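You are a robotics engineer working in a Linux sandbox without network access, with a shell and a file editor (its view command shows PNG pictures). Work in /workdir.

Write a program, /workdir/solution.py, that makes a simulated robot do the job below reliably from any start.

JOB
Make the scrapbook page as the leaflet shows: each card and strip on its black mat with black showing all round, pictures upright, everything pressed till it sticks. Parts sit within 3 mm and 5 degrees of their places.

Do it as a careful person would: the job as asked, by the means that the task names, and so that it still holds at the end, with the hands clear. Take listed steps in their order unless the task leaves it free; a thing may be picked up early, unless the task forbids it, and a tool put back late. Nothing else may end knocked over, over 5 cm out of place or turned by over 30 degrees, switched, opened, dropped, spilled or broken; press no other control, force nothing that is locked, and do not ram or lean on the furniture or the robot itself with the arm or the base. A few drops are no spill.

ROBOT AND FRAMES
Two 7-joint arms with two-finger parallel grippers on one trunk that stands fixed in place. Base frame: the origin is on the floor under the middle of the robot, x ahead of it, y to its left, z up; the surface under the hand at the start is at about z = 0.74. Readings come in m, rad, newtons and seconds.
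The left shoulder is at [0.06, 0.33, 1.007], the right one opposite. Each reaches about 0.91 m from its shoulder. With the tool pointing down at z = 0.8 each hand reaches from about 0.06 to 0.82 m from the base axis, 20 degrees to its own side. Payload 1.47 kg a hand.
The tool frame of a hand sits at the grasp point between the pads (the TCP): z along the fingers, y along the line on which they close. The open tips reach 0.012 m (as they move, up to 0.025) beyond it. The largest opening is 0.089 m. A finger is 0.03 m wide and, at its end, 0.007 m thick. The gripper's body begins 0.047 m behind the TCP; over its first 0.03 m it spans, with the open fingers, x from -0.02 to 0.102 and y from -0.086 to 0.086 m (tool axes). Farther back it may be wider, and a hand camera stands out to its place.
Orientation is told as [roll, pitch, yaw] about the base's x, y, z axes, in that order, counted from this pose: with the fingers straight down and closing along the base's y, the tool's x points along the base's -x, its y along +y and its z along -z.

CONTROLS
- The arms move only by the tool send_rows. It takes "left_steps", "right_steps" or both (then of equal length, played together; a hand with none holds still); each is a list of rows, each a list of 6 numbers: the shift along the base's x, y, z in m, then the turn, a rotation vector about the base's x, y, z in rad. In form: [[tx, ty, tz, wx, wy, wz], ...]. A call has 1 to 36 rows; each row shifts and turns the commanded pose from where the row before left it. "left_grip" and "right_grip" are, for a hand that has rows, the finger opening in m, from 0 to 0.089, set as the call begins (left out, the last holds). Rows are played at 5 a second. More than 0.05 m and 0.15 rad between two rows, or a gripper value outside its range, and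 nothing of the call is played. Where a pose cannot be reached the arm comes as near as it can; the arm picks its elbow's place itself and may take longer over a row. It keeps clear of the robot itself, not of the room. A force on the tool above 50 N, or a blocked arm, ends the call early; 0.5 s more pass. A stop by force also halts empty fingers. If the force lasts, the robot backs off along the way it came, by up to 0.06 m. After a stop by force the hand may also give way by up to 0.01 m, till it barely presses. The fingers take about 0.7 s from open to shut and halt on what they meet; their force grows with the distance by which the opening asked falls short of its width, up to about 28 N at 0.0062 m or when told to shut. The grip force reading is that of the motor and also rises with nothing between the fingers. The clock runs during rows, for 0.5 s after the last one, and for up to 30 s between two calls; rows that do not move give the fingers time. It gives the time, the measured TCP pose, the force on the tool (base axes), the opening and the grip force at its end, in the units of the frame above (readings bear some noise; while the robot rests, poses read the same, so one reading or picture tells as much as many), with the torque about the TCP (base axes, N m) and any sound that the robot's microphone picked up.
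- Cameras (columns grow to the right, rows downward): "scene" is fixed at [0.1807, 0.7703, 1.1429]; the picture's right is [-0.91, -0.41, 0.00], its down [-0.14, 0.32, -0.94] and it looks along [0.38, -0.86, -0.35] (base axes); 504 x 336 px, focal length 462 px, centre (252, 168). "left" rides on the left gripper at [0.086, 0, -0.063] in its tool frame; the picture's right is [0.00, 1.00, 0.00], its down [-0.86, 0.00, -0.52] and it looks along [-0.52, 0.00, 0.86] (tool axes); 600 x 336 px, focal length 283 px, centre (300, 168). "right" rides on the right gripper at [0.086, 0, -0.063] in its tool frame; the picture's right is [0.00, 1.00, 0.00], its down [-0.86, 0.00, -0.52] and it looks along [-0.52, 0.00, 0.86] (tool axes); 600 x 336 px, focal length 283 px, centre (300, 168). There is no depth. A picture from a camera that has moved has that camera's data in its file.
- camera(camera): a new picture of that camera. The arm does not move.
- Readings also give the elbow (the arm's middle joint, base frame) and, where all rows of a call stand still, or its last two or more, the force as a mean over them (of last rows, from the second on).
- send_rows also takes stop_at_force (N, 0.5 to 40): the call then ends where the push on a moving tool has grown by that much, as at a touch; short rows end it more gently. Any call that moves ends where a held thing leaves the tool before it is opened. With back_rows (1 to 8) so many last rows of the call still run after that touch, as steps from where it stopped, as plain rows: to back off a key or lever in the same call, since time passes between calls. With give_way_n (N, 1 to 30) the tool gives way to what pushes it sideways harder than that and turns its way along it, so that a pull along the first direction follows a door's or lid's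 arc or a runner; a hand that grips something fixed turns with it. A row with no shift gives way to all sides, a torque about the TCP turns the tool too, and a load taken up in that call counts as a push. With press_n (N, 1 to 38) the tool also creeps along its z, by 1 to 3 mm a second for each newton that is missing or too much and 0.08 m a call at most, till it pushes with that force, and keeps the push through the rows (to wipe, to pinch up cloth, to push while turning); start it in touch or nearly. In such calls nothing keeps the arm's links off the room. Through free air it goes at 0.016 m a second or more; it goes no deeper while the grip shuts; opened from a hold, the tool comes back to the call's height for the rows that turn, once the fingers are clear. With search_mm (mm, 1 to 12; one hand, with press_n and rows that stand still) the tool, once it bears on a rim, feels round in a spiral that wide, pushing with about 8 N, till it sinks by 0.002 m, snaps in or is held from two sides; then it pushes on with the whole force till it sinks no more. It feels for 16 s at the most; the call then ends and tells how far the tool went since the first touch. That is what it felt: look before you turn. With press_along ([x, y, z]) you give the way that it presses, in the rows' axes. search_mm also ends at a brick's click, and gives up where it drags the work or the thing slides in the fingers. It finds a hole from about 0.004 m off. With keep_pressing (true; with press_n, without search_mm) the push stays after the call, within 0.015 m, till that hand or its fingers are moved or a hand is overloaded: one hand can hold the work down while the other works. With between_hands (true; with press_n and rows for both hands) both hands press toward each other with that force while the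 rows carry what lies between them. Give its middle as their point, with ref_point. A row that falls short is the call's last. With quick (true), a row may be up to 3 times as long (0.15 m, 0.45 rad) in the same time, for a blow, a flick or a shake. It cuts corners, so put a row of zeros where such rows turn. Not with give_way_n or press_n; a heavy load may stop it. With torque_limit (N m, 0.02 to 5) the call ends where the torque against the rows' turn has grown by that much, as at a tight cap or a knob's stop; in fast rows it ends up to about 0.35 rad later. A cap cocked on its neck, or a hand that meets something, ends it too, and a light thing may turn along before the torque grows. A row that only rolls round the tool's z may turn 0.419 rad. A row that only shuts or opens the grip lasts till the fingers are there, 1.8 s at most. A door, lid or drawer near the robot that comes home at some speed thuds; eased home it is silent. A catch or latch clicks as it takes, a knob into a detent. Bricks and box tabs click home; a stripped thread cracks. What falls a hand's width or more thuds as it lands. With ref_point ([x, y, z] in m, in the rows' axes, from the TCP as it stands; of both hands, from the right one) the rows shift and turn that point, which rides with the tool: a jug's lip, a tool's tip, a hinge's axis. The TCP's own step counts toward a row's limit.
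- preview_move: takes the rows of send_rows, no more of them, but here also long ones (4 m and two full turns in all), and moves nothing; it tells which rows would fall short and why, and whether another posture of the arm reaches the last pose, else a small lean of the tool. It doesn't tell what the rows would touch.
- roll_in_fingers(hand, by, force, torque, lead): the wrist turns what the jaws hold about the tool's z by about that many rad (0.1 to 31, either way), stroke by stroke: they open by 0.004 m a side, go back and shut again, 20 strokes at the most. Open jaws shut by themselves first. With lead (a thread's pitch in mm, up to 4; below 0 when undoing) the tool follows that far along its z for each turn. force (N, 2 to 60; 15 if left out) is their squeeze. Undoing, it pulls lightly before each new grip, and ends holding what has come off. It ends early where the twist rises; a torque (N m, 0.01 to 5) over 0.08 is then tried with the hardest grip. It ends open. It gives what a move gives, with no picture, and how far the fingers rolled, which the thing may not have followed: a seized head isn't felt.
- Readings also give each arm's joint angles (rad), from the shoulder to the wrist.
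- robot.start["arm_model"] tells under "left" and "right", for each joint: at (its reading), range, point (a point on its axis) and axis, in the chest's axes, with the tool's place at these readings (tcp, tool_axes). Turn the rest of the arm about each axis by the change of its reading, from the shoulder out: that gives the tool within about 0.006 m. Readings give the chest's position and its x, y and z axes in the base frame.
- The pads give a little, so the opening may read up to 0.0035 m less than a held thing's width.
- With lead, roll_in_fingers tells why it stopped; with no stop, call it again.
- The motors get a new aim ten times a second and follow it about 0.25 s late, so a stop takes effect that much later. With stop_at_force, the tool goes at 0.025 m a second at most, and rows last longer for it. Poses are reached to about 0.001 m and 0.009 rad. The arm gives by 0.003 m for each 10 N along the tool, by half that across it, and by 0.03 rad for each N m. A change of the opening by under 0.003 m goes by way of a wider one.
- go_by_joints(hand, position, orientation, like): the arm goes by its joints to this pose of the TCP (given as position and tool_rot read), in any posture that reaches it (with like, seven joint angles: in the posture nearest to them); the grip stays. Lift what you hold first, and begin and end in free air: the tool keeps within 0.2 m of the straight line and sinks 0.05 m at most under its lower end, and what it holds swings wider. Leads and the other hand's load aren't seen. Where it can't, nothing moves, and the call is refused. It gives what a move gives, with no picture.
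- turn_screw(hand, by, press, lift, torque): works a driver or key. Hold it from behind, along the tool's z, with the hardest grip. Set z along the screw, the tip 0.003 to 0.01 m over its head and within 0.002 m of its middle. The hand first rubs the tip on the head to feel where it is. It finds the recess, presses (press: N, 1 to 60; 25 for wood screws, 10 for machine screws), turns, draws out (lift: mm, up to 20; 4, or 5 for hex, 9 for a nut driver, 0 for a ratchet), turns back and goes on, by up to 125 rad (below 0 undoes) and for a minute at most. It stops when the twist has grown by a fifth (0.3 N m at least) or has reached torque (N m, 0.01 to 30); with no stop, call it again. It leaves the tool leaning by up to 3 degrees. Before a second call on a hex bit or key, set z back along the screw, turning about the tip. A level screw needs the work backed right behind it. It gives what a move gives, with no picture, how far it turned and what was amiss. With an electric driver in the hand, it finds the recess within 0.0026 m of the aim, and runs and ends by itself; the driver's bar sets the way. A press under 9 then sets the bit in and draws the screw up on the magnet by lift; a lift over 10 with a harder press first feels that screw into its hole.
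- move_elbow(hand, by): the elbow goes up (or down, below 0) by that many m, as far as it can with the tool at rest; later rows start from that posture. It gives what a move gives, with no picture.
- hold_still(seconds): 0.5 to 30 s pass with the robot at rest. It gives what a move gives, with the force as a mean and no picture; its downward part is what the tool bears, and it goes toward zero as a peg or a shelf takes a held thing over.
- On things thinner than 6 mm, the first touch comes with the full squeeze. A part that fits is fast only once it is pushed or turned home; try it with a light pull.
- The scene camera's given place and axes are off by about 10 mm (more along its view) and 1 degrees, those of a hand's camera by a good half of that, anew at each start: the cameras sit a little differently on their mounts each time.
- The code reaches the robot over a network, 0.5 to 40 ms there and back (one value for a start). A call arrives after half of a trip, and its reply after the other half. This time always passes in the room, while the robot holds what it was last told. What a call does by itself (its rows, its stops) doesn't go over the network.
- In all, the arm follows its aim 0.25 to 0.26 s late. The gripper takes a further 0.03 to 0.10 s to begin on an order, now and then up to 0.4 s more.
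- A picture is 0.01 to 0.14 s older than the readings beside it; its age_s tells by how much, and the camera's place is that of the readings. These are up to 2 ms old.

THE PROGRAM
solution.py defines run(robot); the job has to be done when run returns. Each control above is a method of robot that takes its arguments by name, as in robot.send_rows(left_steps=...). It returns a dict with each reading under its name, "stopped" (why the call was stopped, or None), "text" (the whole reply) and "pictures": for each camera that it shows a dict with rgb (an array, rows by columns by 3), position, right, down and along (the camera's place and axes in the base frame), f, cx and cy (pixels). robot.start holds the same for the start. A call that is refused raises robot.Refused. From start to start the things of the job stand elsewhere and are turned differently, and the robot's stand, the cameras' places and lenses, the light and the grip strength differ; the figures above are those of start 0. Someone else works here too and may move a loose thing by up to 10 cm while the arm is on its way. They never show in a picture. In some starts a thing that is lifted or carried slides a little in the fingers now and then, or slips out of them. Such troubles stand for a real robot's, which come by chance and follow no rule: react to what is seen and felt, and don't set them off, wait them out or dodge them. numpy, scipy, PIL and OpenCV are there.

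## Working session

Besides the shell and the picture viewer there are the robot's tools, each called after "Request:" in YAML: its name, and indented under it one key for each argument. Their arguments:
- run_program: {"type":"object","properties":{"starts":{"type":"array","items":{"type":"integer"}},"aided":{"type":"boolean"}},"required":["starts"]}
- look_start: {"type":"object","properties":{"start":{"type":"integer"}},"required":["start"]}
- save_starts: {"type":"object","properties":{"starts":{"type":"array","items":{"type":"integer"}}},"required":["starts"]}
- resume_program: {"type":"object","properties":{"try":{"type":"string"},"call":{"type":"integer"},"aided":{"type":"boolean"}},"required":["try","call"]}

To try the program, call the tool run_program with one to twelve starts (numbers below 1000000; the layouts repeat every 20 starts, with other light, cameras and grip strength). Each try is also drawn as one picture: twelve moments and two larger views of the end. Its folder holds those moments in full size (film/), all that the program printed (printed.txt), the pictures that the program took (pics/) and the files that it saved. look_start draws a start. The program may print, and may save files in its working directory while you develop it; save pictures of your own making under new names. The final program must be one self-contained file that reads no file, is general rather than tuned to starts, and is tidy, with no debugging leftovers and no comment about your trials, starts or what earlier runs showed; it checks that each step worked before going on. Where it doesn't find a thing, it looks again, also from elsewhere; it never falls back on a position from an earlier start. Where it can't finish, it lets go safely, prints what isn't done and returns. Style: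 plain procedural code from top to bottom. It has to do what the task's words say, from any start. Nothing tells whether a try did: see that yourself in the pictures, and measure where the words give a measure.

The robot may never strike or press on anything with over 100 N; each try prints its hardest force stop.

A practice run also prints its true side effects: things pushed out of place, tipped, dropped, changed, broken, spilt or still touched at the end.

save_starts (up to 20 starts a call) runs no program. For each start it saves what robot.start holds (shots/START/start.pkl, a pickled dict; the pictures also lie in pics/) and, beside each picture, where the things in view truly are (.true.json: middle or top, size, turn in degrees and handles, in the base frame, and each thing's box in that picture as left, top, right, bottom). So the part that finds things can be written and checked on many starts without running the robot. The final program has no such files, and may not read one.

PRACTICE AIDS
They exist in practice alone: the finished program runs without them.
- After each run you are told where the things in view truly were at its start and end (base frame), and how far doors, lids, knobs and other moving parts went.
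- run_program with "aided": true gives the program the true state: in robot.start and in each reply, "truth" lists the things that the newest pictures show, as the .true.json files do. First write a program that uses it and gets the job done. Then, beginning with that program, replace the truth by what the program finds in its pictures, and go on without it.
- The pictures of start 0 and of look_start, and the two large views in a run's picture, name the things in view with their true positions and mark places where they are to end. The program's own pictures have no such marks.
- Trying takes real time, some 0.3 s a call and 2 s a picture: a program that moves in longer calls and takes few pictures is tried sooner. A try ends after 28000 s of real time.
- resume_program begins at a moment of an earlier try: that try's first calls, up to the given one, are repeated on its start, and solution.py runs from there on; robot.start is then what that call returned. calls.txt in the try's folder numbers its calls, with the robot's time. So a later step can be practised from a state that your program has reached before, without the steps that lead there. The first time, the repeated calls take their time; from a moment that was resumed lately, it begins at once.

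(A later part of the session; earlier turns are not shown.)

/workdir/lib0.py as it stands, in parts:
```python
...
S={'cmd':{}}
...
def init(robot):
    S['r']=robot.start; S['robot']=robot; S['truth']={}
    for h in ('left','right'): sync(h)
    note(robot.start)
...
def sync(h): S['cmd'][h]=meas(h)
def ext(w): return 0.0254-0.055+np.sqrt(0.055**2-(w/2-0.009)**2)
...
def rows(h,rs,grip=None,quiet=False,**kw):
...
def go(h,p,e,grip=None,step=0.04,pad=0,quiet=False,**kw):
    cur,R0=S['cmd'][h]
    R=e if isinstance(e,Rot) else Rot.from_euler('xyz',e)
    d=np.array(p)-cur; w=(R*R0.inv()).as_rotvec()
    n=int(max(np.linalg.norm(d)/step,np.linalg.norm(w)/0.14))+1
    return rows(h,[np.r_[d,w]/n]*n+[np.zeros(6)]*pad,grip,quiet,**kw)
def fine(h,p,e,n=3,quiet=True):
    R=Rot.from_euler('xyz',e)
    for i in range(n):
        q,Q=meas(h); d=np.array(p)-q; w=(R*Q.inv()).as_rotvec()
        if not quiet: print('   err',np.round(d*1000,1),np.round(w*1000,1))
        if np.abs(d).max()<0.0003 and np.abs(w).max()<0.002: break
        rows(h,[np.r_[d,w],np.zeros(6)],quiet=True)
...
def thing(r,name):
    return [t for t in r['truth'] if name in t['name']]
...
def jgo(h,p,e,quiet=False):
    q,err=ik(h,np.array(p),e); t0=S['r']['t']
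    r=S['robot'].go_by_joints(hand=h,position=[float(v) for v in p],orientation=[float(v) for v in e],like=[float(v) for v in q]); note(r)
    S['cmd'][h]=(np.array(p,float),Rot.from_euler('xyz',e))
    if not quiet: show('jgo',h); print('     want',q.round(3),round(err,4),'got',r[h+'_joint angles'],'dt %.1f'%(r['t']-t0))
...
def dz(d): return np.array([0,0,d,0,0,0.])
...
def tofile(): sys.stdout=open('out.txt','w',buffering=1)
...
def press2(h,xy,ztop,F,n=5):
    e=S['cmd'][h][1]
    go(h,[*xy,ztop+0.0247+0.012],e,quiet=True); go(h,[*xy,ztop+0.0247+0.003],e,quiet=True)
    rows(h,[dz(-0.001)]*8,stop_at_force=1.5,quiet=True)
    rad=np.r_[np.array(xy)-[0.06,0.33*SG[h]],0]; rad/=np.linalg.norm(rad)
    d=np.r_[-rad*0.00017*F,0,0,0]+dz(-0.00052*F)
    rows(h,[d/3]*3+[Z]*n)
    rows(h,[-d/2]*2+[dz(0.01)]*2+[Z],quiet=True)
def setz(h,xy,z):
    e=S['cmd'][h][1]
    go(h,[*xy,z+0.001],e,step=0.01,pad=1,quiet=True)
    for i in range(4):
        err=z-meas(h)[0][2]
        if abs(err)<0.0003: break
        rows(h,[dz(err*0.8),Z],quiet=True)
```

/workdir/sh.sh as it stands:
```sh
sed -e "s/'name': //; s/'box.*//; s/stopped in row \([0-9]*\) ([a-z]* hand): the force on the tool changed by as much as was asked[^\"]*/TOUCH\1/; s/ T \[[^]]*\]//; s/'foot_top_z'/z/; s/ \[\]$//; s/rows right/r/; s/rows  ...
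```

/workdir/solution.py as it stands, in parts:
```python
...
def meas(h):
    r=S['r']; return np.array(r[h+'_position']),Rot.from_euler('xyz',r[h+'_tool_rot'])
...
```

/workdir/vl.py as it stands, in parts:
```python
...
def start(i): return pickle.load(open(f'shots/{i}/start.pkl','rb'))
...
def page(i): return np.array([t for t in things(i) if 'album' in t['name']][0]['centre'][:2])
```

```bash
cd /workdir; python3 -c "
import cv2,numpy as np
a=[cv2.imread('runs/012_start12/pics/000_%s.png'%n) for n in ('scene','right','left')]
cv2.imwrite('v/a.png',np.hstack(a))
"; cat runs/012_start12/pics/000_right.json; ls runs/012_start12 runs/012_start12/pics; cat shots/12/pics/000_right.true.json | head -c 900
```

```text
{"position": [0.3859, -0.2208, 1.058], "right": [0.0016, 1.0, 0.0007], "down": [0.8557, -0.0017, 0.5175], "along": [0.5175, -0.0002, -0.8557], "f": 283.0, "cx": 300.0, "cy": 168.0, "age_s": 0.037}runs/012_start12:
pics

runs/012_start12/pics:
000_left.json
000_left.png
000_right.json
000_right.png
000_scene.json
000_scene.png
{"time_s": 0.0, "things": [{"name": "thin black strip", "centre": [0.52, 0.185, 0.756], "size": [0.211, 0.03, 0.004], "yaw": 0.0, "tilt": 0, "foot_top_z": [0.754, 0.758], "box": [585, 176, 600, 199]}, {"name": "orange pattern strip", "centre": [0.52, 0.13, 0.756], "size": [0.204, 0.023, 0.004], "yaw": 0.0, "tilt": 0, "foot_top_z": [0.754, 0.758], "box": [549, 108, 600, 197]}, {"name": "small black mat", "centre": [0.595, -0.392, 0.756], "size": [0.083, 0.058, 0.004], "yaw": -90.0, "tilt": 0, "foot_top_z": [0.754, 0.758], "box": [137, 161, 210, 199]}, {"name": "small beach print", "centre": [0.595, -0.278, 0.756], "size": [0.076, 0.051, 0.004], "yaw": -90.0, "tilt": 0, "foot_top_z": [0.754, 0.758], "box": [229, 163, 290, 197]}, {"name":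 "small black mat", "centre": [0.485, -0.392, 0.756], "size": [0.083, 0.058, 0.004], "yaw": -90.0, "tilt": 0, "foot_top_z": [0.754, 0.758], "box": [104, 73
```

View /workdir/v/a.png

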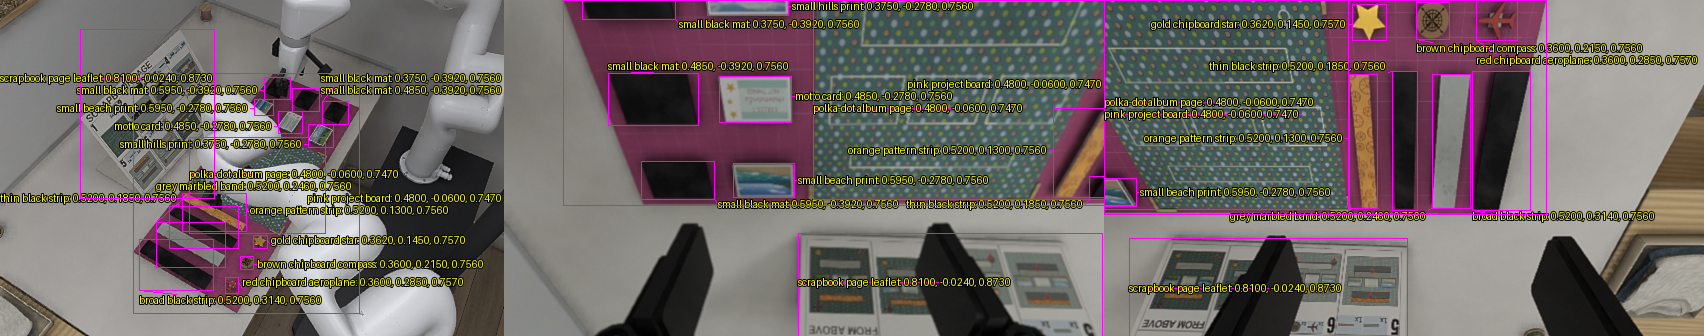

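```bash
cd /workdir; cat lib0.py > solution.py; cat >> solution.py <<'EOF'
def run(robot):
    tofile(); init(robot)
    px,py=thing(robot.start,'album')[0]['centre'][:2]
    jgo('left',[0.4,py+0.45,1.03],[0,0,H],True)
    h='right'; e=[0,0,-H]; W=0.058
    src=[px+0.005,py-0.332]; dst=[px+0.01,py]
    jgo(h,[*src,0.85],e,True)
    def grab(src,z):
        rows(h,[Z]*3,grip=W+0.010,quiet=True); go(h,[*src,0.795],e,quiet=True)
        setz(h,src,z+0.0002+ext(W))
        rows(h,[Z]*4,grip=W-0.008,quiet=True)
    def put(F=0):
        rows(h,[dz(0.005)]*2,quiet=True)
        go(h,[*dst,0.785],e,quiet=True); rep('held')
        go(h,[*dst,0.7735],e,step=0.02,pad=1,quiet=True); fine(h,[*dst,0.7735],e,3)
        rows(h,[dz(-0.001)]*8,stop_at_force=1.5,quiet=True)
        if F:
            rows(h,[Z]*15,press_n=F); rep('pressed held')
        rows(h,[Z]*3,grip=W+0.008,quiet=True); rows(h,[dz(0.01)]*3,quiet=True); sync(h)
    def where():
        r=robot.camera(camera=h); t=min(thing(r,'mat'),key=lambda t:abs(t['centre'][1]-dst[1])); P=thing(r,'album')[0]
        return np.array(t['centre']),np.array(P['centre']),t
    def rep(tag):
        r=S['r']; c,P,t=where(); print('   ',tag,r[h+'_position'],r[h+'_ft_force'],r[h+'_width'],'mat',c,t['yaw'],t['tilt'],'rel',np.round((c-P)*1000)[:2]); return c
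    def side():
        c=rep('before'); rows(h,[Z]*4,grip=0.0,quiet=True)
        q=c[:2]+[0,0.0415+0.015+0.003]
        go(h,[*q,0.79],e,quiet=True); setz(h,q,0.7737)
        for k in range(2):
            rows(h,[np.array([0,-.001,0,0,0,0])]*5,stop_at_force=6,quiet=True); c=rep('push')
            if S['r']['stopped']: break
        rows(h,[np.array([0,.003,0,0,0,0])]+[dz(0.01)]*3+[Z],quiet=True); sync(h)
        return c
    def pr(pts,F,n):
        c=rep('placed'); rows(h,[Z]*4,grip=0.0,quiet=True)
        for o in pts: press2(h,c[:2]+o,0.752,F,n)
    print('== centre mat'); grab(src,0.754); put(); pr([(0,0)],24,10); c=side()
    print('== held'); grab(c[:2],0.748); put(15); c=side()
    print('== many'); grab(c[:2],0.748); put(); pr([(a,b) for a in (0,.02,-.02) for b in (0,.027,-.027)],24,8); c=side()
    print('== long'); grab(c[:2],0.748); put(); pr([(0,0)]*3,34,33); c=side()
EOF
```

```text
(no output)
```

Request:
run_program:
  starts: [12]
  aided: true

```text
start 12: the program ran to its end; ended at 241 s after 186 calls; force stops 0; side effects: none; picture: runs/013_start12/film.png
truly, at the start (base frame, m): thin black strip middle [0.52, 0.185, 0.756], turned 0.0 degrees; orange pattern strip middle [0.52, 0.13, 0.756], turned 0.0 degrees; small black mat middle [0.595, -0.392, 0.756], turned -90.0 degrees; small beach print middle [0.595, -0.278, 0.756], turned -90.0 degrees; small black mat middle [0.485, -0.392, 0.756], turned -90.0 degrees; motto card middle [0.485, -0.278, 0.756], turned -90.0 degrees; small black mat middle [0.375, -0.392, 0.756], turned -90.0 degrees; small hills print middle [0.375, -0.278, 0.756], turned -90.0 degrees; broad black strip middle [0.52, 0.314, 0.756], turned 0.0 degrees; grey marbled band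 middle [0.52, 0.246, 0.756], turned 0.0 degrees; gold chipboard star middle [0.362, 0.145, 0.757], turned -90.0 degrees; brown chipboard compass middle [0.36, 0.215, 0.756], turned -90.0 degrees; red chipboard aeroplane middle [0.36, 0.285, 0.757], turned -90.0 degrees; polka-dot album page middle [0.48, -0.06, 0.747], turned -90.0 degrees; pink project board middle [0.48, -0.06, 0.747], turned -90.0 degrees; scrapbook page leaflet middle [0.81, -0.024, 0.873], turned -92.0 degrees
truly, at the end (base frame, m): thin black strip middle [0.52, 0.186, 0.756], turned 0.0 degrees; orange pattern strip middle [0.52, 0.131, 0.756], turned 0.0 degrees; small beach print middle [0.596, -0.277, 0.756], turned -90.0 degrees; small black mat middle [0.491, -0.068, 0.75], turned -90.0 degrees; motto card middle [0.486, -0.277, 0.756], turned -90.0 degrees; small black mat middle [0.376, -0.392, 0.756], turned -90.0 degrees; small hills print middle [0.376, -0.278, 0.756], turned -90.0 degrees; broad black strip middle [0.52, 0.315, 0.756], turned 0.0 degrees; grey marbled band middle [0.52, 0.247, 0.756], turned 0.0 degrees; gold chipboard star middle [0.362, 0.145, 0.757], turned -90.0 degrees; brown chipboard compass middle [0.36, 0.215, 0.756], turned -90.0 degrees; red chipboard aeroplane middle [0.36, 0.285, 0.757], turned -90.0 degrees; polka-dot album page middle [0.481, -0.059, 0.747], turned -90.0 degrees; pink project board middle [0.48, -0.059, 0.747], turned -90.0 degrees; scrapbook page leaflet middle [0.81, -0.024, 0.873], turned -92.0 degrees
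```

```bash
cd /workdir; sh sh.sh runs/013_start12/out.txt
```

```text
== centre mat
    held [0.4911, -0.0631, 0.787] [0.7, -0.1, 0.3] 0.058 mat [ 0.491 -0.064  0.767] -90.0 0 rel [11. -4.]
    placed [0.491, -0.0587, 0.8] [-1.4, -0.1, 0.3] 0.0662 mat [ 0.49  -0.061  0.75 ] -90.0 0 rel [10. -1.]
r 31.8 [0.4898, -0.0616, 0.7761] [0.007, 0.002, -1.578] F [-1.6, -1.4, 18.5] w 0.0 22.1
    before [0.4899, -0.0613, 0.7962] [-0.3, -0.3, 0.2] 0.0 mat [ 0.491 -0.06   0.75 ] -90.0 0 rel [11.  0.]
    push [0.4903, -0.0054, 0.7737] [0.8, -0.3, -0.5] 0.0 mat [ 0.491 -0.062  0.75 ] -90.0 0 rel [11. -2.]
    push [0.4908, -0.0097, 0.7734] [0.0, 0.8, 0.0] 0.0 mat [ 0.491 -0.066  0.75 ] -90.0 0 rel [11. -6.]
== held
    held [0.4912, -0.0588, 0.7859] [-0.1, -1.4, -0.1] 0.0579 mat [ 0.491 -0.059  0.766] -90.0 0 rel [11.  1.]
r 62.2 [0.4913, -0.0603, 0.77] [0.0, 0.002, -1.571] F [-5.2, -4.0, 15.7] w 0.0579 21.9
    pressed held [0.4913, -0.0603, 0.77] [-5.2, -4.0, 15.7] 0.0579 mat [ 0.491 -0.061  0.75 ] -90.0 0 rel [10. -1.]
    before [0.49, -0.0625, 0.7917] [-0.6, -0.5, 1.1] 0.0659 mat [ 0.491 -0.061  0.75 ] -90.0 0 rel [10. -1.]
    push [0.4915, -0.0046, 0.775] [0.3, 0.2, -0.9] 0.0 mat [ 0.491 -0.061  0.75 ] -90.0 0 rel [10. -1.]
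    push [0.4914, -0.0091, 0.7748] [0.2, -0.6, -0.5] 0.0 mat [ 0.491 -0.066  0.75 ] -90.0 0 rel [10. -6.]
== many
    held [0.4897, -0.0598, 0.7865] [0.0, -0.9, 0.1] 0.058 mat [ 0.49  -0.059  0.766] -90.0 0 rel [10.  1.]
    placed [0.4902, -0.0599, 0.7993] [-0.6, 0.3, 1.3] 0.0657 mat [ 0.49  -0.059  0.75 ] -90.0 0 rel [10.  1.]
r 100.0 [0.4894, -0.0585, 0.7761] [0.009, 0.002, -1.569] F [-3.9, -1.8, 19.4] w 0.0 21.8
r 107.4 [0.4902, -0.0327, 0.7762] [0.011, 0.002, -1.569] F [-0.8, -0.6, 16.0] w 0.0 22.1
r 114.9 [0.4908, -0.0853, 0.7759] [0.007, 0.001, -1.569] F [-4.1, -2.2, 20.0] w 0.0 21.4
r 122.4 [0.5094, -0.059, 0.7762] [0.011, 0.002, -1.569] F [-1.4, -1.2, 17.8] w 0.0 22.2
r 130.1 [0.5102, -0.0315, 0.776] [0.007, 0.0, -1.569] F [-2.2, -1.7, 17.7] w 0.0 22.3
r 137.7 [0.5109, -0.0866, 0.7764] [0.009, 0.002, -1.569] F [-3.0, -2.2, 19.3] w 0.0 22.6
r 145.3 [0.4698, -0.0582, 0.7763] [0.007, 0.0, -1.57] F [-4.6, -4.7, 24.0] w 0.0 21.9
r 152.8 [0.4701, -0.0318, 0.7762] [0.007, 0.0, -1.569] F [-2.1, -3.4, 20.1] w 0.0 22.0
r 160.5 [0.4695, -0.0851, 0.776] [0.005, 0.002, -1.569] F [-4.3, -3.2, 23.0] w 0.0 22.1
    before [0.4693, -0.0857, 0.7959] [0.6, 0.0, -0.7] 0.0 mat [ 0.492 -0.058  0.75 ] -90.0 0 rel [11.  1.]
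    push [0.4925, -0.0041, 0.7738] [-0.3, 0.3, -0.2] 0.0 mat [ 0.492 -0.061  0.75 ] -90.0 0 rel [11. -2.]
    push [0.4923, -0.0091, 0.7745] [0.3, 0.2, 0.2] 0.0 mat [ 0.492 -0.065  0.75 ] -90.0 0 rel [11. -6.]
== long
    held [0.4912, -0.0586, 0.7838] [0.2, -0.2, -0.9] 0.0581 mat [ 0.491 -0.06   0.764] -90.0 0 rel [10. -1.]
    placed [0.4898, -0.0601, 0.7985] [0.1, -0.9, -0.4] 0.0661 mat [ 0.49  -0.061  0.75 ] -90.0 0 rel [ 9. -2.]
r 203.9 [0.4915, -0.0611, 0.7761] [0.014, 0.004, -1.567] F [-3.3, -2.7, 28.2] w 0.0 21.9
r 216.4 [0.4904, -0.0608, 0.7761] [0.014, 0.003, -1.569] F [-5.0, -4.5, 28.1] w 0.0 21.8
r 228.9 [0.4892, -0.0612, 0.7761] [0.014, 0.003, -1.569] F [-4.1, -3.8, 25.9] w 0.0 21.9
    before [0.4891, -0.0612, 0.7957] [-0.3, -0.2, 0.2] 0.0 mat [ 0.491 -0.061  0.75 ] -90.0 0 rel [10. -3.]
    push [0.4918, -0.006, 0.774] [0.2, 1.3, -0.3] 0.0 mat [ 0.491 -0.063  0.75 ] -90.0 0 rel [10. -4.]
    push [0.4917, -0.0119, 0.7738] [-0.1, 0.7, 0.0] 0.0 mat [ 0.491 -0.068  0.75 ] -90.0 0 rel [10. -9.]
```

```bash
cd /workdir; python3 - <<'EOF'
s=open('solution.py').read()
a=s.index('    def side():'); 
s=s[:a]+'''    def side():
        c=rep('before'); rows(h,[Z]*4,grip=0.0,quiet=True)
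        q=c[:2]+[0,0.0415+0.015+0.003]
        go(h,[*q,0.79],e,quiet=True); setz(h,q,0.7740); out=[]; p0=meas(h)[0]
        for k in range(16):
            r=rows(h,[np.array([0,-.0005,0,0,0,0]),Z,Z,Z],stop_at_force=2.5,quiet=True); out.append('%.1f:%.1f%s'%((meas(h)[0]-p0)[1]*1000,r[h+'_ft_force'][1],'!' if r['stopped'] else ''))
        print('    ',' '.join(out)); c=rep('push')
        rows(h,[np.array([0,.003,0,0,0,0])]+[dz(0.01)]*3+[Z],quiet=True); sync(h)
        return c
    def pr(pts,F,n):
        c=rep('placed'); rows(h,[Z]*4,grip=0.0,quiet=True)
        for o in pts: press2(h,c[:2]+o,0.752,F,n)
    print('== none'); grab(src,0.754); put(); c=side()
    for F,n in ((12,5),(24,10),(0,0),(24,10),(40,20)):
        print('==',F); grab(c[:2],0.748); put()
        if F: pr([(0,0)],F,n)
        c=side()
'''
s=s.replace("quiet=True); rep('held')","quiet=True)")
open('solution.py','w').write(s)
EOF
```

```text
(no output)
```

Request:
run_program:
  starts: [12]
  aided: true

```text
start 12: the program ran to its end; ended at 314 s after 258 calls; force stops 0; side effects: none; picture: runs/014_start12/film.png
truly, at the start (base frame, m): thin black strip middle [0.52, 0.185, 0.756], turned 0.0 degrees; orange pattern strip middle [0.52, 0.13, 0.756], turned 0.0 degrees; small black mat middle [0.595, -0.392, 0.756], turned -90.0 degrees; small beach print middle [0.595, -0.278, 0.756], turned -90.0 degrees; small black mat middle [0.485, -0.392, 0.756], turned -90.0 degrees; motto card middle [0.485, -0.278, 0.756], turned -90.0 degrees; small black mat middle [0.375, -0.392, 0.756], turned -90.0 degrees; small hills print middle [0.375, -0.278, 0.756], turned -90.0 degrees; broad black strip middle [0.52, 0.314, 0.756], turned 0.0 degrees; grey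 marbled band middle [0.52, 0.246, 0.756], turned 0.0 degrees; gold chipboard star middle [0.362, 0.145, 0.757], turned -90.0 degrees; brown chipboard compass middle [0.36, 0.215, 0.756], turned -90.0 degrees; red chipboard aeroplane middle [0.36, 0.285, 0.757], turned -90.0 degrees; polka-dot album page middle [0.48, -0.06, 0.747], turned -90.0 degrees; pink project board middle [0.48, -0.06, 0.747], turned -90.0 degrees; scrapbook page leaflet middle [0.81, -0.024, 0.873], turned -92.0 degrees
truly, at the end (base frame, m): thin black strip middle [0.52, 0.185, 0.756], turned 0.0 degrees; orange pattern strip middle [0.52, 0.13, 0.756], turned 0.0 degrees; small beach print middle [0.595, -0.278, 0.756], turned -90.0 degrees; small black mat middle [0.49, -0.063, 0.75], turned -90.0 degrees; motto card middle [0.485, -0.278, 0.756], turned -90.0 degrees; small black mat middle [0.375, -0.392, 0.756], turned -90.0 degrees; small hills print middle [0.375, -0.278, 0.756], turned -90.0 degrees; broad black strip middle [0.52, 0.314, 0.756], turned 0.0 degrees; grey marbled band middle [0.52, 0.246, 0.756], turned 0.0 degrees; gold chipboard star middle [0.362, 0.145, 0.757], turned -90.0 degrees; brown chipboard compass middle [0.36, 0.215, 0.756], turned -90.0 degrees; red chipboard aeroplane middle [0.36, 0.285, 0.757], turned -90.0 degrees; polka-dot album page middle [0.481, -0.06, 0.747], turned -90.0 degrees; pink project board middle [0.48, -0.06, 0.747], turned -90.0 degrees; scrapbook page leaflet middle [0.81, -0.024, 0.873], turned -92.0 degrees
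```

```bash
cd /workdir; sh sh.sh runs/014_start12/out.txt
```

```text
== none
    before [0.4905, -0.0612, 0.8008] [0.0, 0.6, -0.4] 0.0659 mat [ 0.491 -0.061  0.75 ] -90.0 0 rel [11. -1.]
     0.0:0.5 0.0:-1.2 -1.5:-0.1 -2.0:-0.6 -2.0:-1.4 -2.0:0.1 -3.6:-0.6 -3.6:-0.6 -4.3:-0.4 -4.6:0.1 -4.7:1.1 -6.1:0.0 -6.1:-0.1 -6.1:-0.6 -7.0:-1.0 -7.0:0.3
    push [0.4921, -0.0085, 0.7741] [-0.3, 0.3, 0.3] 0.0 mat [ 0.491 -0.065  0.75 ] -90.0 0 rel [11. -5.]
== 12
    placed [0.4893, -0.0591, 0.8009] [0.0, 0.3, 0.3] 0.0658 mat [ 0.491 -0.059  0.75 ] -90.0 0 rel [11.  1.]
r 74.8 [0.4913, -0.0592, 0.7763] [0.003, 0.0, -1.571] F [-0.8, -0.9, 10.2] w 0.0 21.7
    before [0.4907, -0.0595, 0.7975] [0.5, -0.5, 0.2] 0.0 mat [ 0.491 -0.059  0.75 ] -90.0 0 rel [11.  1.]
     -0.9:0.9 -1.6:0.4 -2.3:-0.8 -1.4:0.1 -1.4:0.5 -2.6:-0.4 -3.2:1.8 -4.1:0.5 -4.0:-0.2 -4.0:-0.6 -5.1:0.2 -6.4:-0.6 -6.4:0.3 -7.2:-0.4 -8.5:0.6 -8.2:0.0
    push [0.4921, -0.0081, 0.7742] [-0.2, 0.0, -0.4] 0.0 mat [ 0.491 -0.065  0.75 ] -90.0 0 rel [11. -4.]
== 24
    placed [0.4891, -0.0603, 0.7985] [0.1, -0.5, 0.9] 0.0661 mat [ 0.489 -0.062  0.75 ] -90.0 0 rel [ 9. -1.]
r 130.2 [0.49, -0.0623, 0.7761] [0.005, 0.003, -1.575] F [-3.5, -4.3, 20.4] w 0.0 22.1
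    before [0.4895, -0.0628, 0.7969] [0.1, 0.9, -0.7] 0.0 mat [ 0.489 -0.061  0.75 ] -90.0 0 rel [ 8. -1.]
     0.0:-0.1 -1.1:0.0 -1.2:1.0 -1.2:-0.4 -2.0:-0.1 -2.7:-0.3 -2.7:-0.5 -2.7:-0.5 -3.2:0.7 -3.8:0.8 -4.0:3.4 -4.0:2.8 -6.7:-0.2 -7.4:0.1 -7.4:0.1 -7.4:-0.5
    push [0.4878, -0.009, 0.774] [-0.1, -0.5, 0.2] 0.0 mat [ 0.489 -0.066  0.75 ] -90.0 0 rel [ 9. -5.]
== 0
    before [0.4891, -0.0597, 0.7996] [-0.6, 0.0, -0.2] 0.0661 mat [ 0.49  -0.063  0.75 ] -90.0 0 rel [10. -2.]
     0.0:-0.2 -0.3:-0.2 -1.2:0.4 -1.2:-0.4 -2.7:-0.6 -2.7:-0.1 -2.7:0.4 -3.7:0.3 -3.8:-0.6 -3.9:-0.1 -4.6:0.5 -4.6:-0.2 -4.6:0.1 -4.6:-0.3 -5.9:0.4 -6.7:-0.4
    push [0.492, -0.0119, 0.7753] [0.2, -0.4, 0.8] 0.0002 mat [ 0.49  -0.069  0.75 ] -90.0 0 rel [10. -8.]
== 24
    placed [0.4894, -0.0591, 0.8001] [0.6, -0.1, -0.1] 0.0659 mat [ 0.49 -0.06  0.75] -90.0 0 rel [10.  1.]
r 230.8 [0.4916, -0.0614, 0.7763] [0.012, 0.002, -1.569] F [-3.6, -0.9, 20.8] w 0.0001 21.8
    before [0.4895, -0.0607, 0.7959] [-0.3, -0.2, 0.0] 0.0001 mat [ 0.491 -0.06   0.75 ] -90.0 0 rel [10.  1.]
     -1.4:-1.1 -1.2:-0.5 -2.4:0.2 -2.1:0.4 -3.1:0.1 -3.1:-0.2 -3.1:-0.5 -3.1:0.8 -4.7:0.0 -4.7:-1.1 -4.7:0.2 -5.6:-0.3 -6.2:1.0 -6.8:0.4 -6.8:0.9 -6.8:-0.9
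    push [0.4903, -0.0068, 0.7731] [0.3, -0.9, 0.8] 0.0001 mat [ 0.491 -0.064  0.75 ] -90.0 0 rel [10. -3.]
== 40
    placed [0.4887, -0.0593, 0.8004] [0.3, 0.4, -0.3] 0.0662 mat [ 0.489 -0.059  0.75 ] -90.0 0 rel [9. 2.]
r 285.7 [0.49, -0.0579, 0.7761] [0.016, 0.002, -1.576] F [-6.2, -5.6, 35.7] w 0.0001 22.2
    before [0.4895, -0.0586, 0.7963] [0.1, 0.3, 0.2] 0.0001 mat [ 0.49  -0.058  0.75 ] -90.0 0 rel [9. 2.]
     0.0:-0.8 0.1:0.1 0.1:0.3 -0.7:0.4 -1.7:0.9 -1.7:0.5 -1.5:0.0 -2.3:0.3 -2.3:-0.2 -3.3:-0.4 -3.8:0.4 -3.8:0.1 -4.5:-0.1 -5.9:-0.4 -6.8:0.2 -6.9:-0.8
    push [0.4901, -0.0061, 0.775] [0.1, -0.8, 0.1] 0.0001 mat [ 0.49  -0.063  0.75 ] -90.0 0 rel [ 9. -3.]
```

```bash
cd /workdir; python3 - <<'EOF'
s=open('solution.py').read()
a=s.index('    def side():'); 
s=s[:a]+'''    def side():
        c=rep('before'); rows(h,[Z]*4,grip=0.0,quiet=True)
        q=c[:2]+[0,0.0415+0.015+0.003]
        go(h,[*q,0.79],e,quiet=True); setz(h,q,0.7742); out=[]; p0=meas(h)[0]
        for lim in (1.5,1.5,2.5,4,6):
            n=int((0.008+(meas(h)[0]-p0)[1])/0.00025)
            if n<3: break
            r=rows(h,[np.array([0,-.00025,0,0,0,0])]*min(n,36),stop_at_force=lim,quiet=True); out.append('%s %s:%s%s'%(lim,np.round((meas(h)[0]-p0)*1000,1)[1:],r[h+'_ft_force'],'!' if r['stopped'] else ''))
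            if not r['stopped']: break
        print('    ',' '.join(out)); c=rep('push')
        rows(h,[np.array([0,.003,0,0,0,0])]+[dz(0.01)]*3+[Z],quiet=True); sync(h)
        return c
    def pr(pts,F,n):
        c=where()[0]; rows(h,[Z]*4,grip=0.0,quiet=True)
        for o in pts: press2(h,c[:2]+o,0.752,F,n)
    print('== none'); grab(src,0.754); put(); c=side()
    for F,n in ((8,8),(14,8),(24,10),(0,0),(8,8),(14,8),(24,10),(0,0),(40,10)):
        print('==',F); grab(c[:2],0.748); put()
        if F: pr([(0,0)],F,n)
        c=side()
'''
s=s.replace("r[h+'_position'],r[h+'_ft_force'],r[h+'_width'],'mat',c,t['yaw'],t['tilt'],","'mat',c,t['yaw'],'page',P[:2],")
open('solution.py','w').write(s)
EOF
```

```text
(no output)
```

Request:
run_program:
  starts: [12]
  aided: true

```text
start 12: the program ran to its end; ended at 405 s after 305 calls; force stops 0; side effects: none; picture: runs/015_start12/film.png
truly, at the start (base frame, m): thin black strip middle [0.52, 0.185, 0.756], turned 0.0 degrees; orange pattern strip middle [0.52, 0.13, 0.756], turned 0.0 degrees; small black mat middle [0.595, -0.392, 0.756], turned -90.0 degrees; small beach print middle [0.595, -0.278, 0.756], turned -90.0 degrees; small black mat middle [0.485, -0.392, 0.756], turned -90.0 degrees; motto card middle [0.485, -0.278, 0.756], turned -90.0 degrees; small black mat middle [0.375, -0.392, 0.756], turned -90.0 degrees; small hills print middle [0.375, -0.278, 0.756], turned -90.0 degrees; broad black strip middle [0.52, 0.314, 0.756], turned 0.0 degrees; grey marbled band middle [0.52, 0.246, 0.756], turned 0.0 degrees; gold chipboard star middle [0.362, 0.145, 0.757], turned -90.0 degrees; brown chipboard compass middle [0.36, 0.215, 0.756], turned -90.0 degrees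; red chipboard aeroplane middle [0.36, 0.285, 0.757], turned -90.0 degrees; polka-dot album page middle [0.48, -0.06, 0.747], turned -90.0 degrees; pink project board middle [0.48, -0.06, 0.747], turned -90.0 degrees; scrapbook page leaflet middle [0.81, -0.024, 0.873], turned -92.0 degrees
truly, at the end (base frame, m): thin black strip middle [0.52, 0.185, 0.756], turned 0.0 degrees; orange pattern strip middle [0.52, 0.13, 0.756], turned 0.0 degrees; small beach print middle [0.595, -0.278, 0.756], turned -90.0 degrees; small black mat middle [0.49, -0.065, 0.75], turned -90.0 degrees; motto card middle [0.485, -0.278, 0.756], turned -90.0 degrees; small black mat middle [0.375, -0.392, 0.756], turned -90.0 degrees; small hills print middle [0.375, -0.278, 0.756], turned -90.0 degrees; broad black strip middle [0.52, 0.314, 0.756], turned 0.0 degrees; grey marbled band middle [0.52, 0.246, 0.756], turned 0.0 degrees; gold chipboard star middle [0.362, 0.145, 0.757], turned -90.0 degrees; brown chipboard compass middle [0.36, 0.215, 0.756], turned -90.0 degrees; red chipboard aeroplane middle [0.36, 0.285, 0.757], turned -90.0 degrees; polka-dot album page middle [0.481, -0.061, 0.747], turned -90.0 degrees; pink project board middle [0.48, -0.06, 0.747], turned -90.0 degrees; scrapbook page leaflet middle [0.81, -0.024, 0.873], turned -92.0 degrees
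```

```bash
cd /workdir; sh sh.sh runs/015_start12/out.txt
```

```text
== none
    before mat [ 0.491 -0.064  0.75 ] -90.0 page [ 0.48 -0.06] rel [11. -4.]
     1.5 [-5.3  0.6]:[-0.4, -0.3, -0.3]
    push mat [ 0.49  -0.068  0.75 ] -90.0 page [ 0.48 -0.06] rel [10. -8.]
== 8
r 64.5 [0.4903, -0.0611, 0.7762] [0.0, 0.0, -1.564] F [0.2, -1.7, 4.8] w 0.0 22.0
    before mat [ 0.49 -0.06  0.75] -90.0 page [ 0.48 -0.06] rel [10.  0.]
     1.5 [-4.7  0.3]:[0.0, -0.4, -0.3]
    push mat [ 0.49  -0.062  0.75 ] -90.0 page [ 0.48 -0.06] rel [10. -2.]
== 14
r 104.1 [0.4899, -0.0602, 0.7765] [0.007, 0.001, -1.573] F [-1.7, -1.6, 11.8] w 0.0 22.2
    before mat [ 0.49  -0.059  0.75 ] -90.0 page [ 0.481 -0.06 ] rel [9. 1.]
     1.5 [-4.7 -1. ]:[-0.7, 0.5, 1.1]! 1.5 [-6.1 -1.1]:[-0.7, -0.5, 0.6]! 2.5 [-7.7 -1. ]:[0.2, -0.4, 0.3]
    push mat [ 0.49  -0.063  0.75 ] -90.0 page [ 0.481 -0.061] rel [ 9. -2.]
== 24
r 150.1 [0.4906, -0.0602, 0.7762] [0.014, 0.002, -1.571] F [-3.7, -4.5, 21.3] w 0.0 22.4
    before mat [ 0.49 -0.06  0.75] -90.0 page [ 0.481 -0.06 ] rel [9. 0.]
     1.5 [-4.5  0. ]:[-0.3, -0.4, 0.1]! 1.5 [-6.4  1.8]:[0.8, -0.2, -0.8]
    push mat [ 0.49  -0.064  0.75 ] -90.0 page [ 0.481 -0.061] rel [ 9. -3.]
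== 0
    before mat [ 0.491 -0.059  0.75 ] -90.0 page [ 0.481 -0.061] rel [10.  2.]
     1.5 [-6.8 -0.8]:[-0.3, 0.1, 0.1]
    push mat [ 0.491 -0.062  0.75 ] -90.0 page [ 0.481 -0.061] rel [10. -1.]
== 8
r 224.7 [0.49, -0.0577, 0.7762] [0.0, 0.0, -1.576] F [-0.6, -0.7, 7.1] w 0.0 22.3
    before mat [ 0.491 -0.058  0.75 ] -90.0 page [ 0.481 -0.061] rel [10.  3.]
     1.5 [-3.6 -0.7]:[-0.8, -0.5, -0.2]! 1.5 [-7.  -1.4]:[0.1, -0.3, 0.2]
    push mat [ 0.491 -0.062  0.75 ] -90.0 page [ 0.481 -0.061] rel [10. -1.]
== 14
r 269.5 [0.4899, -0.0576, 0.7763] [0.005, 0.0, -1.571] F [-0.4, -1.9, 11.3] w 0.0001 21.8
    before mat [ 0.49  -0.057  0.75 ] -90.0 page [ 0.481 -0.061] rel [9. 4.]
     1.5 [-6.3 -0.1]:[-0.5, -0.3, -0.9]
    push mat [ 0.49 -0.06  0.75] -90.0 page [ 0.481 -0.061] rel [9. 1.]
== 24
r 312.9 [0.4904, -0.0619, 0.7763] [0.012, 0.004, -1.569] F [-3.5, -2.3, 19.8] w 0.0001 21.9
    before mat [ 0.49  -0.062  0.75 ] -90.0 page [ 0.481 -0.06 ] rel [ 9. -2.]
     1.5 [-2.2 -1.6]:[-0.6, -0.7, 0.8]! 1.5 [-3.9 -0.5]:[-0.3, -0.3, 1.0]! 2.5 [-6.1 -1.4]:[-0.1, -0.2, 1.0]
    push mat [ 0.49  -0.065  0.75 ] -90.0 page [ 0.481 -0.061] rel [ 9. -4.]
== 0
    before mat [ 0.488 -0.06   0.75 ] -90.0 page [ 0.481 -0.061] rel [7. 1.]
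     1.5 [-8.4 -1.5]:[-0.3, 0.2, -0.1]
    push mat [ 0.488 -0.063  0.75 ] -90.0 page [ 0.481 -0.061] rel [ 7. -2.]
== 40
r 386.6 [0.4902, -0.0603, 0.7761] [0.017, 0.005, -1.573] F [-5.0, -2.0, 31.5] w 0.0002 22.0
    before mat [ 0.49 -0.06  0.75] -90.0 page [ 0.481 -0.061] rel [9. 1.]
     1.5 [-1.1  1.1]:[-1.2, -0.3, -0.6]! 1.5 [-4.2  1.4]:[0.2, 0.4, -0.4]! 2.5 [-6.   1.2]:[1.0, -0.3, 0.4]
    push mat [ 0.49  -0.065  0.75 ] -90.0 page [ 0.481 -0.061] rel [ 9. -4.]
```

```bash
cd /workdir; cat > aided.py <<'EOF'
import pickle, sys
from types import SimpleNamespace
import numpy as np
from scipy.optimize import least_squares
from scipy.spatial.transform import Rotation
H=np.pi/2
SIDE={'left':1,'right':-1}
FLIP=np.diag([-1.,1,-1])
STILL=np.zeros(6)
REACH=0.70
RELAY=(-0.126,0.0)
def P_(name,w,l,place,lift=0.,thick=.004,sym=False,yaw0=0.): return SimpleNamespace(name=name,width=w,length=l,place=np.array(place),lift=lift,thick=thick,sym=sym,yaw0=yaw0,pose=None,done=False)
def kit(): return [P_('mat',.058,.083,(.01,v),sym=True) for v in (.094,0,-.094)]+[
 P_('broad',.042,.211,(-.07,0),sym=True,yaw0=H),P_('thin',.03,.211,(.086,0),sym=True,yaw0=H),
 P_('beach',.051,.076,(.01,.094),.004),P_('motto',.051,.076,(.01,0),.004),P_('hills',.051,.076,(.01,-.094),.004),
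 P_('grey',.035,.204,(-.07,0),.004),P_('orange',.023,.204,(.086,0),.004),
 P_('aeroplane',.039,.042,(.127,-.1146),thick=.005),P_('compass',.036,.036,(-.124,.11)),P_('star',.036,.038,(-.122,-.11),thick=.005)]
S=SimpleNamespace()
LOG=[]
def wrap(a): return (a+np.pi)%(2*np.pi)-np.pi
def ext(w): return 0.0254-0.055+np.sqrt(0.055**2-(w/2-0.009)**2)
def turn(a): return np.array([[np.cos(a),-np.sin(a)],[np.sin(a),np.cos(a)]])
def pos(h): return np.array(S.r[h+'_position'])
def rot(h): return Rotation.from_euler('xyz',S.r[h+'_tool_rot'])
def yaw_of(h): return unwrap(h,S.r[h+'_tool_rot'][2])
def unwrap(h,yaw): return SIDE[h]*((SIDE[h]*yaw)%(2*np.pi))
def say(*a): print('%.0f'%S.r['t'],*a)
def send(h,rows,grip=None,**kw):
    if grip is not None: kw[h+'_grip']=float(grip)
    S.r=S.robot.send_rows(**{h+'_steps':[[float(v) for v in r] for r in rows]},**kw)
    if S.r['stopped'] and 'as was asked' not in S.r['stopped']: say('   STOP',S.r['stopped'])
    ex=[l for l in S.r['text'].split('\n') if not l.startswith(('left_','right_','chest','t:','stopped')) and 'joints allow' not in l]
    if ex: say('   TEXT',ex)
    return S.r['stopped']
def glide(h,p,yaw,grip=None,step=.04,**kw):
    d=np.array(p)-pos(h); y0=yaw_of(h); dy=unwrap(h,yaw)-y0
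    n=int(max(np.linalg.norm(d)/step,abs(dy)/.14))+1
    n=min(n,36)
    R=[rot(h)]+[Rotation.from_euler('z',y0+dy*(k+1)/n) for k in range(n)]
    return send(h,[np.r_[d/n,(b*a.inv()).as_rotvec()] for a,b in zip(R,R[1:])],grip,**kw)
def up(d): return np.array([0,0,d,0,0,0.])
def fk(h,q):
    m=S.robot.start['arm_model'][h]; p=np.array(m['tcp']); A=np.array(m['tool_axes']).T
    for i in range(6,-1,-1):
        R=Rotation.from_rotvec(np.array(m['axis'][i])*(q[i]-m['at'][i])).as_matrix(); o=np.array(m['point'][i]); p=o+R@(p-o); A=R@A
    return p+S.robot.start['chest position'],A
def bearing(h,p): return -SIDE[h]*np.arctan2(p[1]-.33*SIDE[h],p[0]-.06)
def travel(h,p,yaw):
    A=Rotation.from_euler('z',yaw).as_matrix()@FLIP; b=bearing(h,p)
    def full(x): return np.array([x[0],x[1],0,x[2],x[3],x[4],x[5]])
    def f(x):
        a,B=fk(h,full(x)); return np.r_[a-p,.2*Rotation.from_matrix(B@A.T).as_rotvec()]
    q=full(least_squares(f,[b,.3,1.8,0,1.,(SIDE[h]*yaw+b)%(2*np.pi)-np.pi]).x)
    try: S.r=S.robot.go_by_joints(hand=h,position=[float(v) for v in p],orientation=[0.,0.,float(wrap(yaw))],like=q.tolist())
    except S.robot.Refused as e:
        say('   REFUSED',p,yaw,e); glide(h,p,yaw)
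    if S.r['stopped']: say('   JSTOP',S.r['stopped'])
def see(h,tag):
    r=S.robot.camera(camera=h); p=dict(r['pictures'][h]); p.pop('rgb')
    LOG.append((tag,h,p,{k:v for k,v in S.r.items() if k not in('pictures','text','arm_model','truth')},r['truth'])); pickle.dump(LOG,open('log.pkl','wb'))
    for t in r['truth']:
        if 'album' in t['name']:
            new=np.array([*t['centre'][:2],.748,np.radians(t['yaw'])+H])
            if np.abs(new-S.page).max()>.0035: say('   PAGE MOVED',S.page,new)
            S.page=new
    return r['truth']
def tpose(part,truth,near):
    c=[t for t in truth if part.name+' ' in t['name']+' ' and not any(q.done and q.name==part.name and np.hypot(*(q.pose[:2]-t['centre'][:2]))<.01 for q in S.parts)]
    if not c: return None
    t=min(c,key=lambda t:np.hypot(*(np.array(t['centre'][:2])-near[:2])))
    if t['tilt']: say('   tilt',t)
    return np.array([*t['centre'][:2],t['centre'][2]-part.thick/2,np.radians(t['yaw'])+H])
def on_page(uv,lift=0): return np.r_[S.page[:2]+turn(S.page[3])@uv,S.page[2]+lift,S.page[3]]
def can(h,p,yaw): return np.hypot(p[0]-.06,p[1]-.33*SIDE[h])<REACH and abs(SIDE[h]*unwrap(h,yaw)+bearing(h,p)-np.pi)<2.75 and abs(wrap(yaw))>.3
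def hold_at(part,pose,side):
    yaw=pose[3]+side; off=.03 if part.length>.15 else 0
    return pose[:2]+turn(yaw)@[-off,0],yaw
def plan(part,goal):
    best=None
    for h in SIDE:
        for side in (H,-H):
            for flip in ((0,np.pi) if part.sym else (0,)):
                g=goal+[0,0,0,flip]; a,ya=hold_at(part,part.pose,side); b,yb=hold_at(part,g,side)
                if can(h,a,ya) and can(h,b,yb):
                    cost=abs(unwrap(h,ya)-unwrap(h,yb))*.1+max(np.hypot(q[0]-.06,q[1]-.33*SIDE[h]) for q in (a,b))+.02*abs(unwrap(h,yb))
                    if best is None or cost<best[0]: best=(cost,h,side,g)
    return best and best[1:]
def park(h):
    if S.active.get(h,True):
        if pos(h)[2]<.9: glide(h,[*pos(h)[:2],.9],yaw_of(h))
        travel(h,[.42,S.page[1]+SIDE[h]*.41,1.03],SIDE[h]*H); S.active[h]=False
def use(h):
    park('left' if h=='right' else 'right'); S.active[h]=True
def over(h,xy,z,yaw):
    use(h)
    if pos(h)[2]<.85: glide(h,[*pos(h)[:2],.86],yaw_of(h))
    travel(h,[*xy,z],yaw)
def setz(h,xy,z,yaw):
    if glide(h,[*xy,z+.001],yaw,step=.005,stop_at_force=4): return False
    for i in range(5):
        e=z-pos(h)[2]
        if abs(e)<.0005: break
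        send(h,[up(e*.8),STILL])
    return True
def pick(part,h,side):
    xy,yaw=hold_at(part,part.pose,side)
    over(h,xy,.87,yaw); send(h,[STILL]*2,part.width+.012)
    for tag,z in (('look',None),('hover',.8)):
        if z: glide(h,[*xy,z],yaw)
        p=tpose(part,see(h,tag+' '+part.name),part.pose)
        if p is None: say('   not seen'); return False
        moved=np.hypot(*(p-part.pose)[:2])>.004
        if moved: say('   MOVED',tag,part.name,part.pose.round(3),p.round(3))
        part.pose=p
        if moved: return False
        xy,yaw=hold_at(part,part.pose,side)
    ok=setz(h,xy,part.pose[2]+ext(part.width),yaw)
    if not ok: say('   blocked',pos(h)); glide(h,[*xy,.81],yaw); return False
    send(h,[STILL]*4,part.width-.008); w=S.r[h+'_width']; z=pos(h)[2]
    send(h,[up(.003)]*2+[up(.012)]*2)
    p=tpose(part,see(h,'lifted '+part.name),part.pose)
    say('  grip',part.name,h,'w',w,S.r[h+'_width'],'z %.4f'%(z-ext(w)),'held',None if p is None else (p-[*pos(h),0]).round(3))
    return abs(S.r[h+'_width']-part.width)<.005
def put(part,h,side,goal):
    xy,yaw=hold_at(part,goal,side)
    glide(h,[*xy,pos(h)[2]],yaw)
    if abs(S.r[h+'_width']-part.width)>.005: say('   LOST',pos(h),S.r[h+'_width']); return False
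    glide(h,[*xy,goal[2]+ext(part.width)+.006],yaw,step=.01,stop_at_force=3)
    p=tpose(part,see(h,'above '+part.name),pos(h))
    e=(goal-p); e[3]=wrap(e[3]); say('   above err',(e*[1e3,1e3,1e3,57.3]).round(1))
    if abs(S.r[h+'_width']-part.width)>.005: say('   LOST',pos(h),S.r[h+'_width']); return False
    want=pos(h)[:2]+turn(e[3])@(pos(h)[:2]-p[:2])-(pos(h)[:2]-p[:2])+e[:2]; wy=yaw_of(h)+e[3]; zt=goal[2]+ext(part.width); out=[]
    for k in range(6):
        glide(h,[*want,zt+.002],wy); st=send(h,[up(-.001)]*6,stop_at_force=2)
        err=np.hypot(*(pos(h)[:2]-want))+abs(yaw_of(h)-wy)*part.length/2; out.append('%.1f/%.1f%s'%(err*1e3,(pos(h)[2]-zt)*1e3,'' if st else '?'))
        if err<.0008+.0001*k or k==5: break
        send(h,[up(.003)])
    say('   touch',*out); see(h,'down '+part.name)
    send(h,[STILL]*3,part.width+.01); send(h,[up(.005),up(.02),up(.02)])
    return True
def press(part,h,side):
    yaw=part.pose[3]+side
    for v in ((0,.07,-.07) if part.length>.15 else (0,)):
        xy=part.pose[:2]+turn(part.pose[3])@[0,v]
        if np.hypot(xy[0]-.06,xy[1]-.33*SIDE[h])>.715: say('   press out of reach'); continue
        zt=part.pose[2]+part.thick+.0245
        glide(h,[*xy,zt+.012],yaw,0.); send(h,[STILL]*2); glide(h,[*xy,zt+.003],yaw); send(h,[up(-.001)]*7,stop_at_force=2); p0=pos(h)
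        send(h,[STILL]*12,press_n=15,give_way_n=1); f1=S.r[h+'_ft_force']; p1=pos(h)
        send(h,[STILL]*6,press_n=3,give_way_n=1); say('   press z %.1f'%((p0[2]-zt)*1e3),f1,((p1-p0)*1e3).round(1),S.r[h+'_ft_force'],((pos(h)-p0)*1e3).round(1),np.round(S.r[h+'_tool_rot'][:2],3))
        send(h,[up(.005),up(.01)])
    xy,yaw=hold_at(part,part.pose,side); glide(h,[*xy,.83],yaw,.06)
def report(part,h,tag):
    p=tpose(part,see(h,tag+' '+part.name),part.pose)
    if p is not None: part.pose=p
    e=part.pose-on_page(part.place,part.lift); e[3]=wrap(e[3]*(2 if part.sym else 1))/(2 if part.sym else 1)
    say('  ',tag,(e*[1e3,1e3,1e3,57.3]).round(1)); return np.hypot(*e[:2])<.0024 and abs(e[3])<.03
def survey():
    seen=[]
    for h in ('left','right'):
        over(h,S.page[:2]+[-.03,SIDE[h]*.23],.95,SIDE[h]*H); send(h,[STILL]*3,.089); seen+=see(h,'survey')
    return seen
def run(robot):
    sys.stdout=open('out.txt','w',buffering=1)
    S.robot=robot; S.r=robot.start; S.active={}; S.parts=kit()
    t=[t for t in robot.start['truth'] if 'album' in t['name']][0]; S.page=np.array([*t['centre'][:2],.748,0])
    park('right'); seen=list(robot.start['truth'])
    for h in ('left','right'):
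        s=SIDE[h]
        for u,v,z,yaw in ((0,-.04*s,.93,s*H),(.03,0,.91,s*np.pi),(-.01,.05*s,.90,3*s*H),(-.03,.03*s,.85,s*H)):
            over(h,S.page[:2]+[u,v],z,yaw); see(h,'cal')
        xy=S.page[:2]+[-.03,.03*s]; glide(h,[*xy,.78],s*H,0.); send(h,[up(-.001)]*14,stop_at_force=2); say('touch page',h,pos(h)); send(h,[up(.02)]*2,.089); see(h,'low')
        over(h,S.page[:2]+[-.01,s*.22],.93,s*H); seen=see(h,'survey')+seen
    for part in S.parts:
        say('==',part.name); part.pose=tpose(part,seen,on_page(np.array([.2,-.3])) if part.name!='mat' else on_page(np.array([part.place[1],-.33])))
        for attempt in range(7):
            if part.pose is None: break
            goal=on_page(part.place,part.lift); pl=plan(part,goal); relay=pl is None
            if relay: say('   relay'); pl=plan(part,on_page(np.array(RELAY)))
            if pl is None: say('   no plan'); break
            h,side,goal=pl
            if not pick(part,h,side) or not put(part,h,side,goal):
                send(h,[STILL]*3,part.width+.01); glide(h,[*pos(h)[:2],.88],yaw_of(h)); p=tpose(part,see(h,'lost '+part.name),pos(h))
                if p is None: p=tpose(part,survey(),pos(h))
                say('   refound',p); part.pose=p; continue
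            part.pose=goal
            if not report(part,h,'placed') or relay: continue
            press(part,h,side); part.done=report(part,h,'pressed')
            if part.done: break
    over('right',S.page[:2]+[-.02,.04],.93,-H); see('right','end')
    park('left'); park('right')
EOF
cp aided.py solution.py
```

```text
(no output)
```

Request:
run_program:
  starts: [12]
  aided: true

```text
start 12: the program ran to its end; ended at 625 s after 561 calls; force stops 0; side effects: none; picture: runs/016_start12/film.png
truly, at the start (base frame, m): thin black strip middle [0.52, 0.185, 0.756], turned 0.0 degrees; orange pattern strip middle [0.52, 0.13, 0.756], turned 0.0 degrees; small black mat middle [0.595, -0.392, 0.756], turned -90.0 degrees; small beach print middle [0.595, -0.278, 0.756], turned -90.0 degrees; small black mat middle [0.485, -0.392, 0.756], turned -90.0 degrees; motto card middle [0.485, -0.278, 0.756], turned -90.0 degrees; small black mat middle [0.375, -0.392, 0.756], turned -90.0 degrees; small hills print middle [0.375, -0.278, 0.756], turned -90.0 degrees; broad black strip middle [0.52, 0.314, 0.756], turned 0.0 degrees; grey marbled band middle [0.52, 0.246, 0.756], turned 0.0 degrees; gold chipboard star middle [0.362, 0.145, 0.757], turned -90.0 degrees; brown chipboard compass middle [0.36, 0.215, 0.756], turned -90.0 degrees; red chipboard aeroplane middle [0.36, 0.285, 0.757], turned -90.0 degrees; polka-dot album page middle [0.48, -0.06, 0.747], turned -90.0 degrees; pink project board middle [0.48, -0.06, 0.747], turned -90.0 degrees; scrapbook page leaflet middle [0.81, -0.024, 0.873], turned -92.0 degrees
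truly, at the end (base frame, m): thin black strip middle [0.565, -0.061, 0.75], turned -91.0 degrees; orange pattern strip middle [0.566, -0.061, 0.754], turned -91.0 degrees; small black mat middle [0.537, -0.266, 0.748], turned -89.0 degrees; small beach print middle [0.491, 0.034, 0.75], turned -90.0 degrees; small black mat middle [0.49, -0.059, 0.75], turned -90.0 degrees; motto card middle [0.491, -0.059, 0.754], turned -90.0 degrees; small black mat middle [0.491, -0.154, 0.75], turned -90.0 degrees; small hills print middle [0.492, -0.154, 0.754], turned -90.0 degrees; broad black strip middle [0.411, -0.06, 0.75], turned -90.0 degrees; grey marbled band middle [0.41, -0.059, 0.754], turned -90.0 degrees; gold chipboard star middle [0.36, -0.17, 0.75], turned -89.0 degrees; brown chipboard compass middle [0.356, 0.05, 0.75], turned -90.0 degrees; red chipboard aeroplane middle [0.608, -0.174, 0.75], turned -91.0 degrees
```

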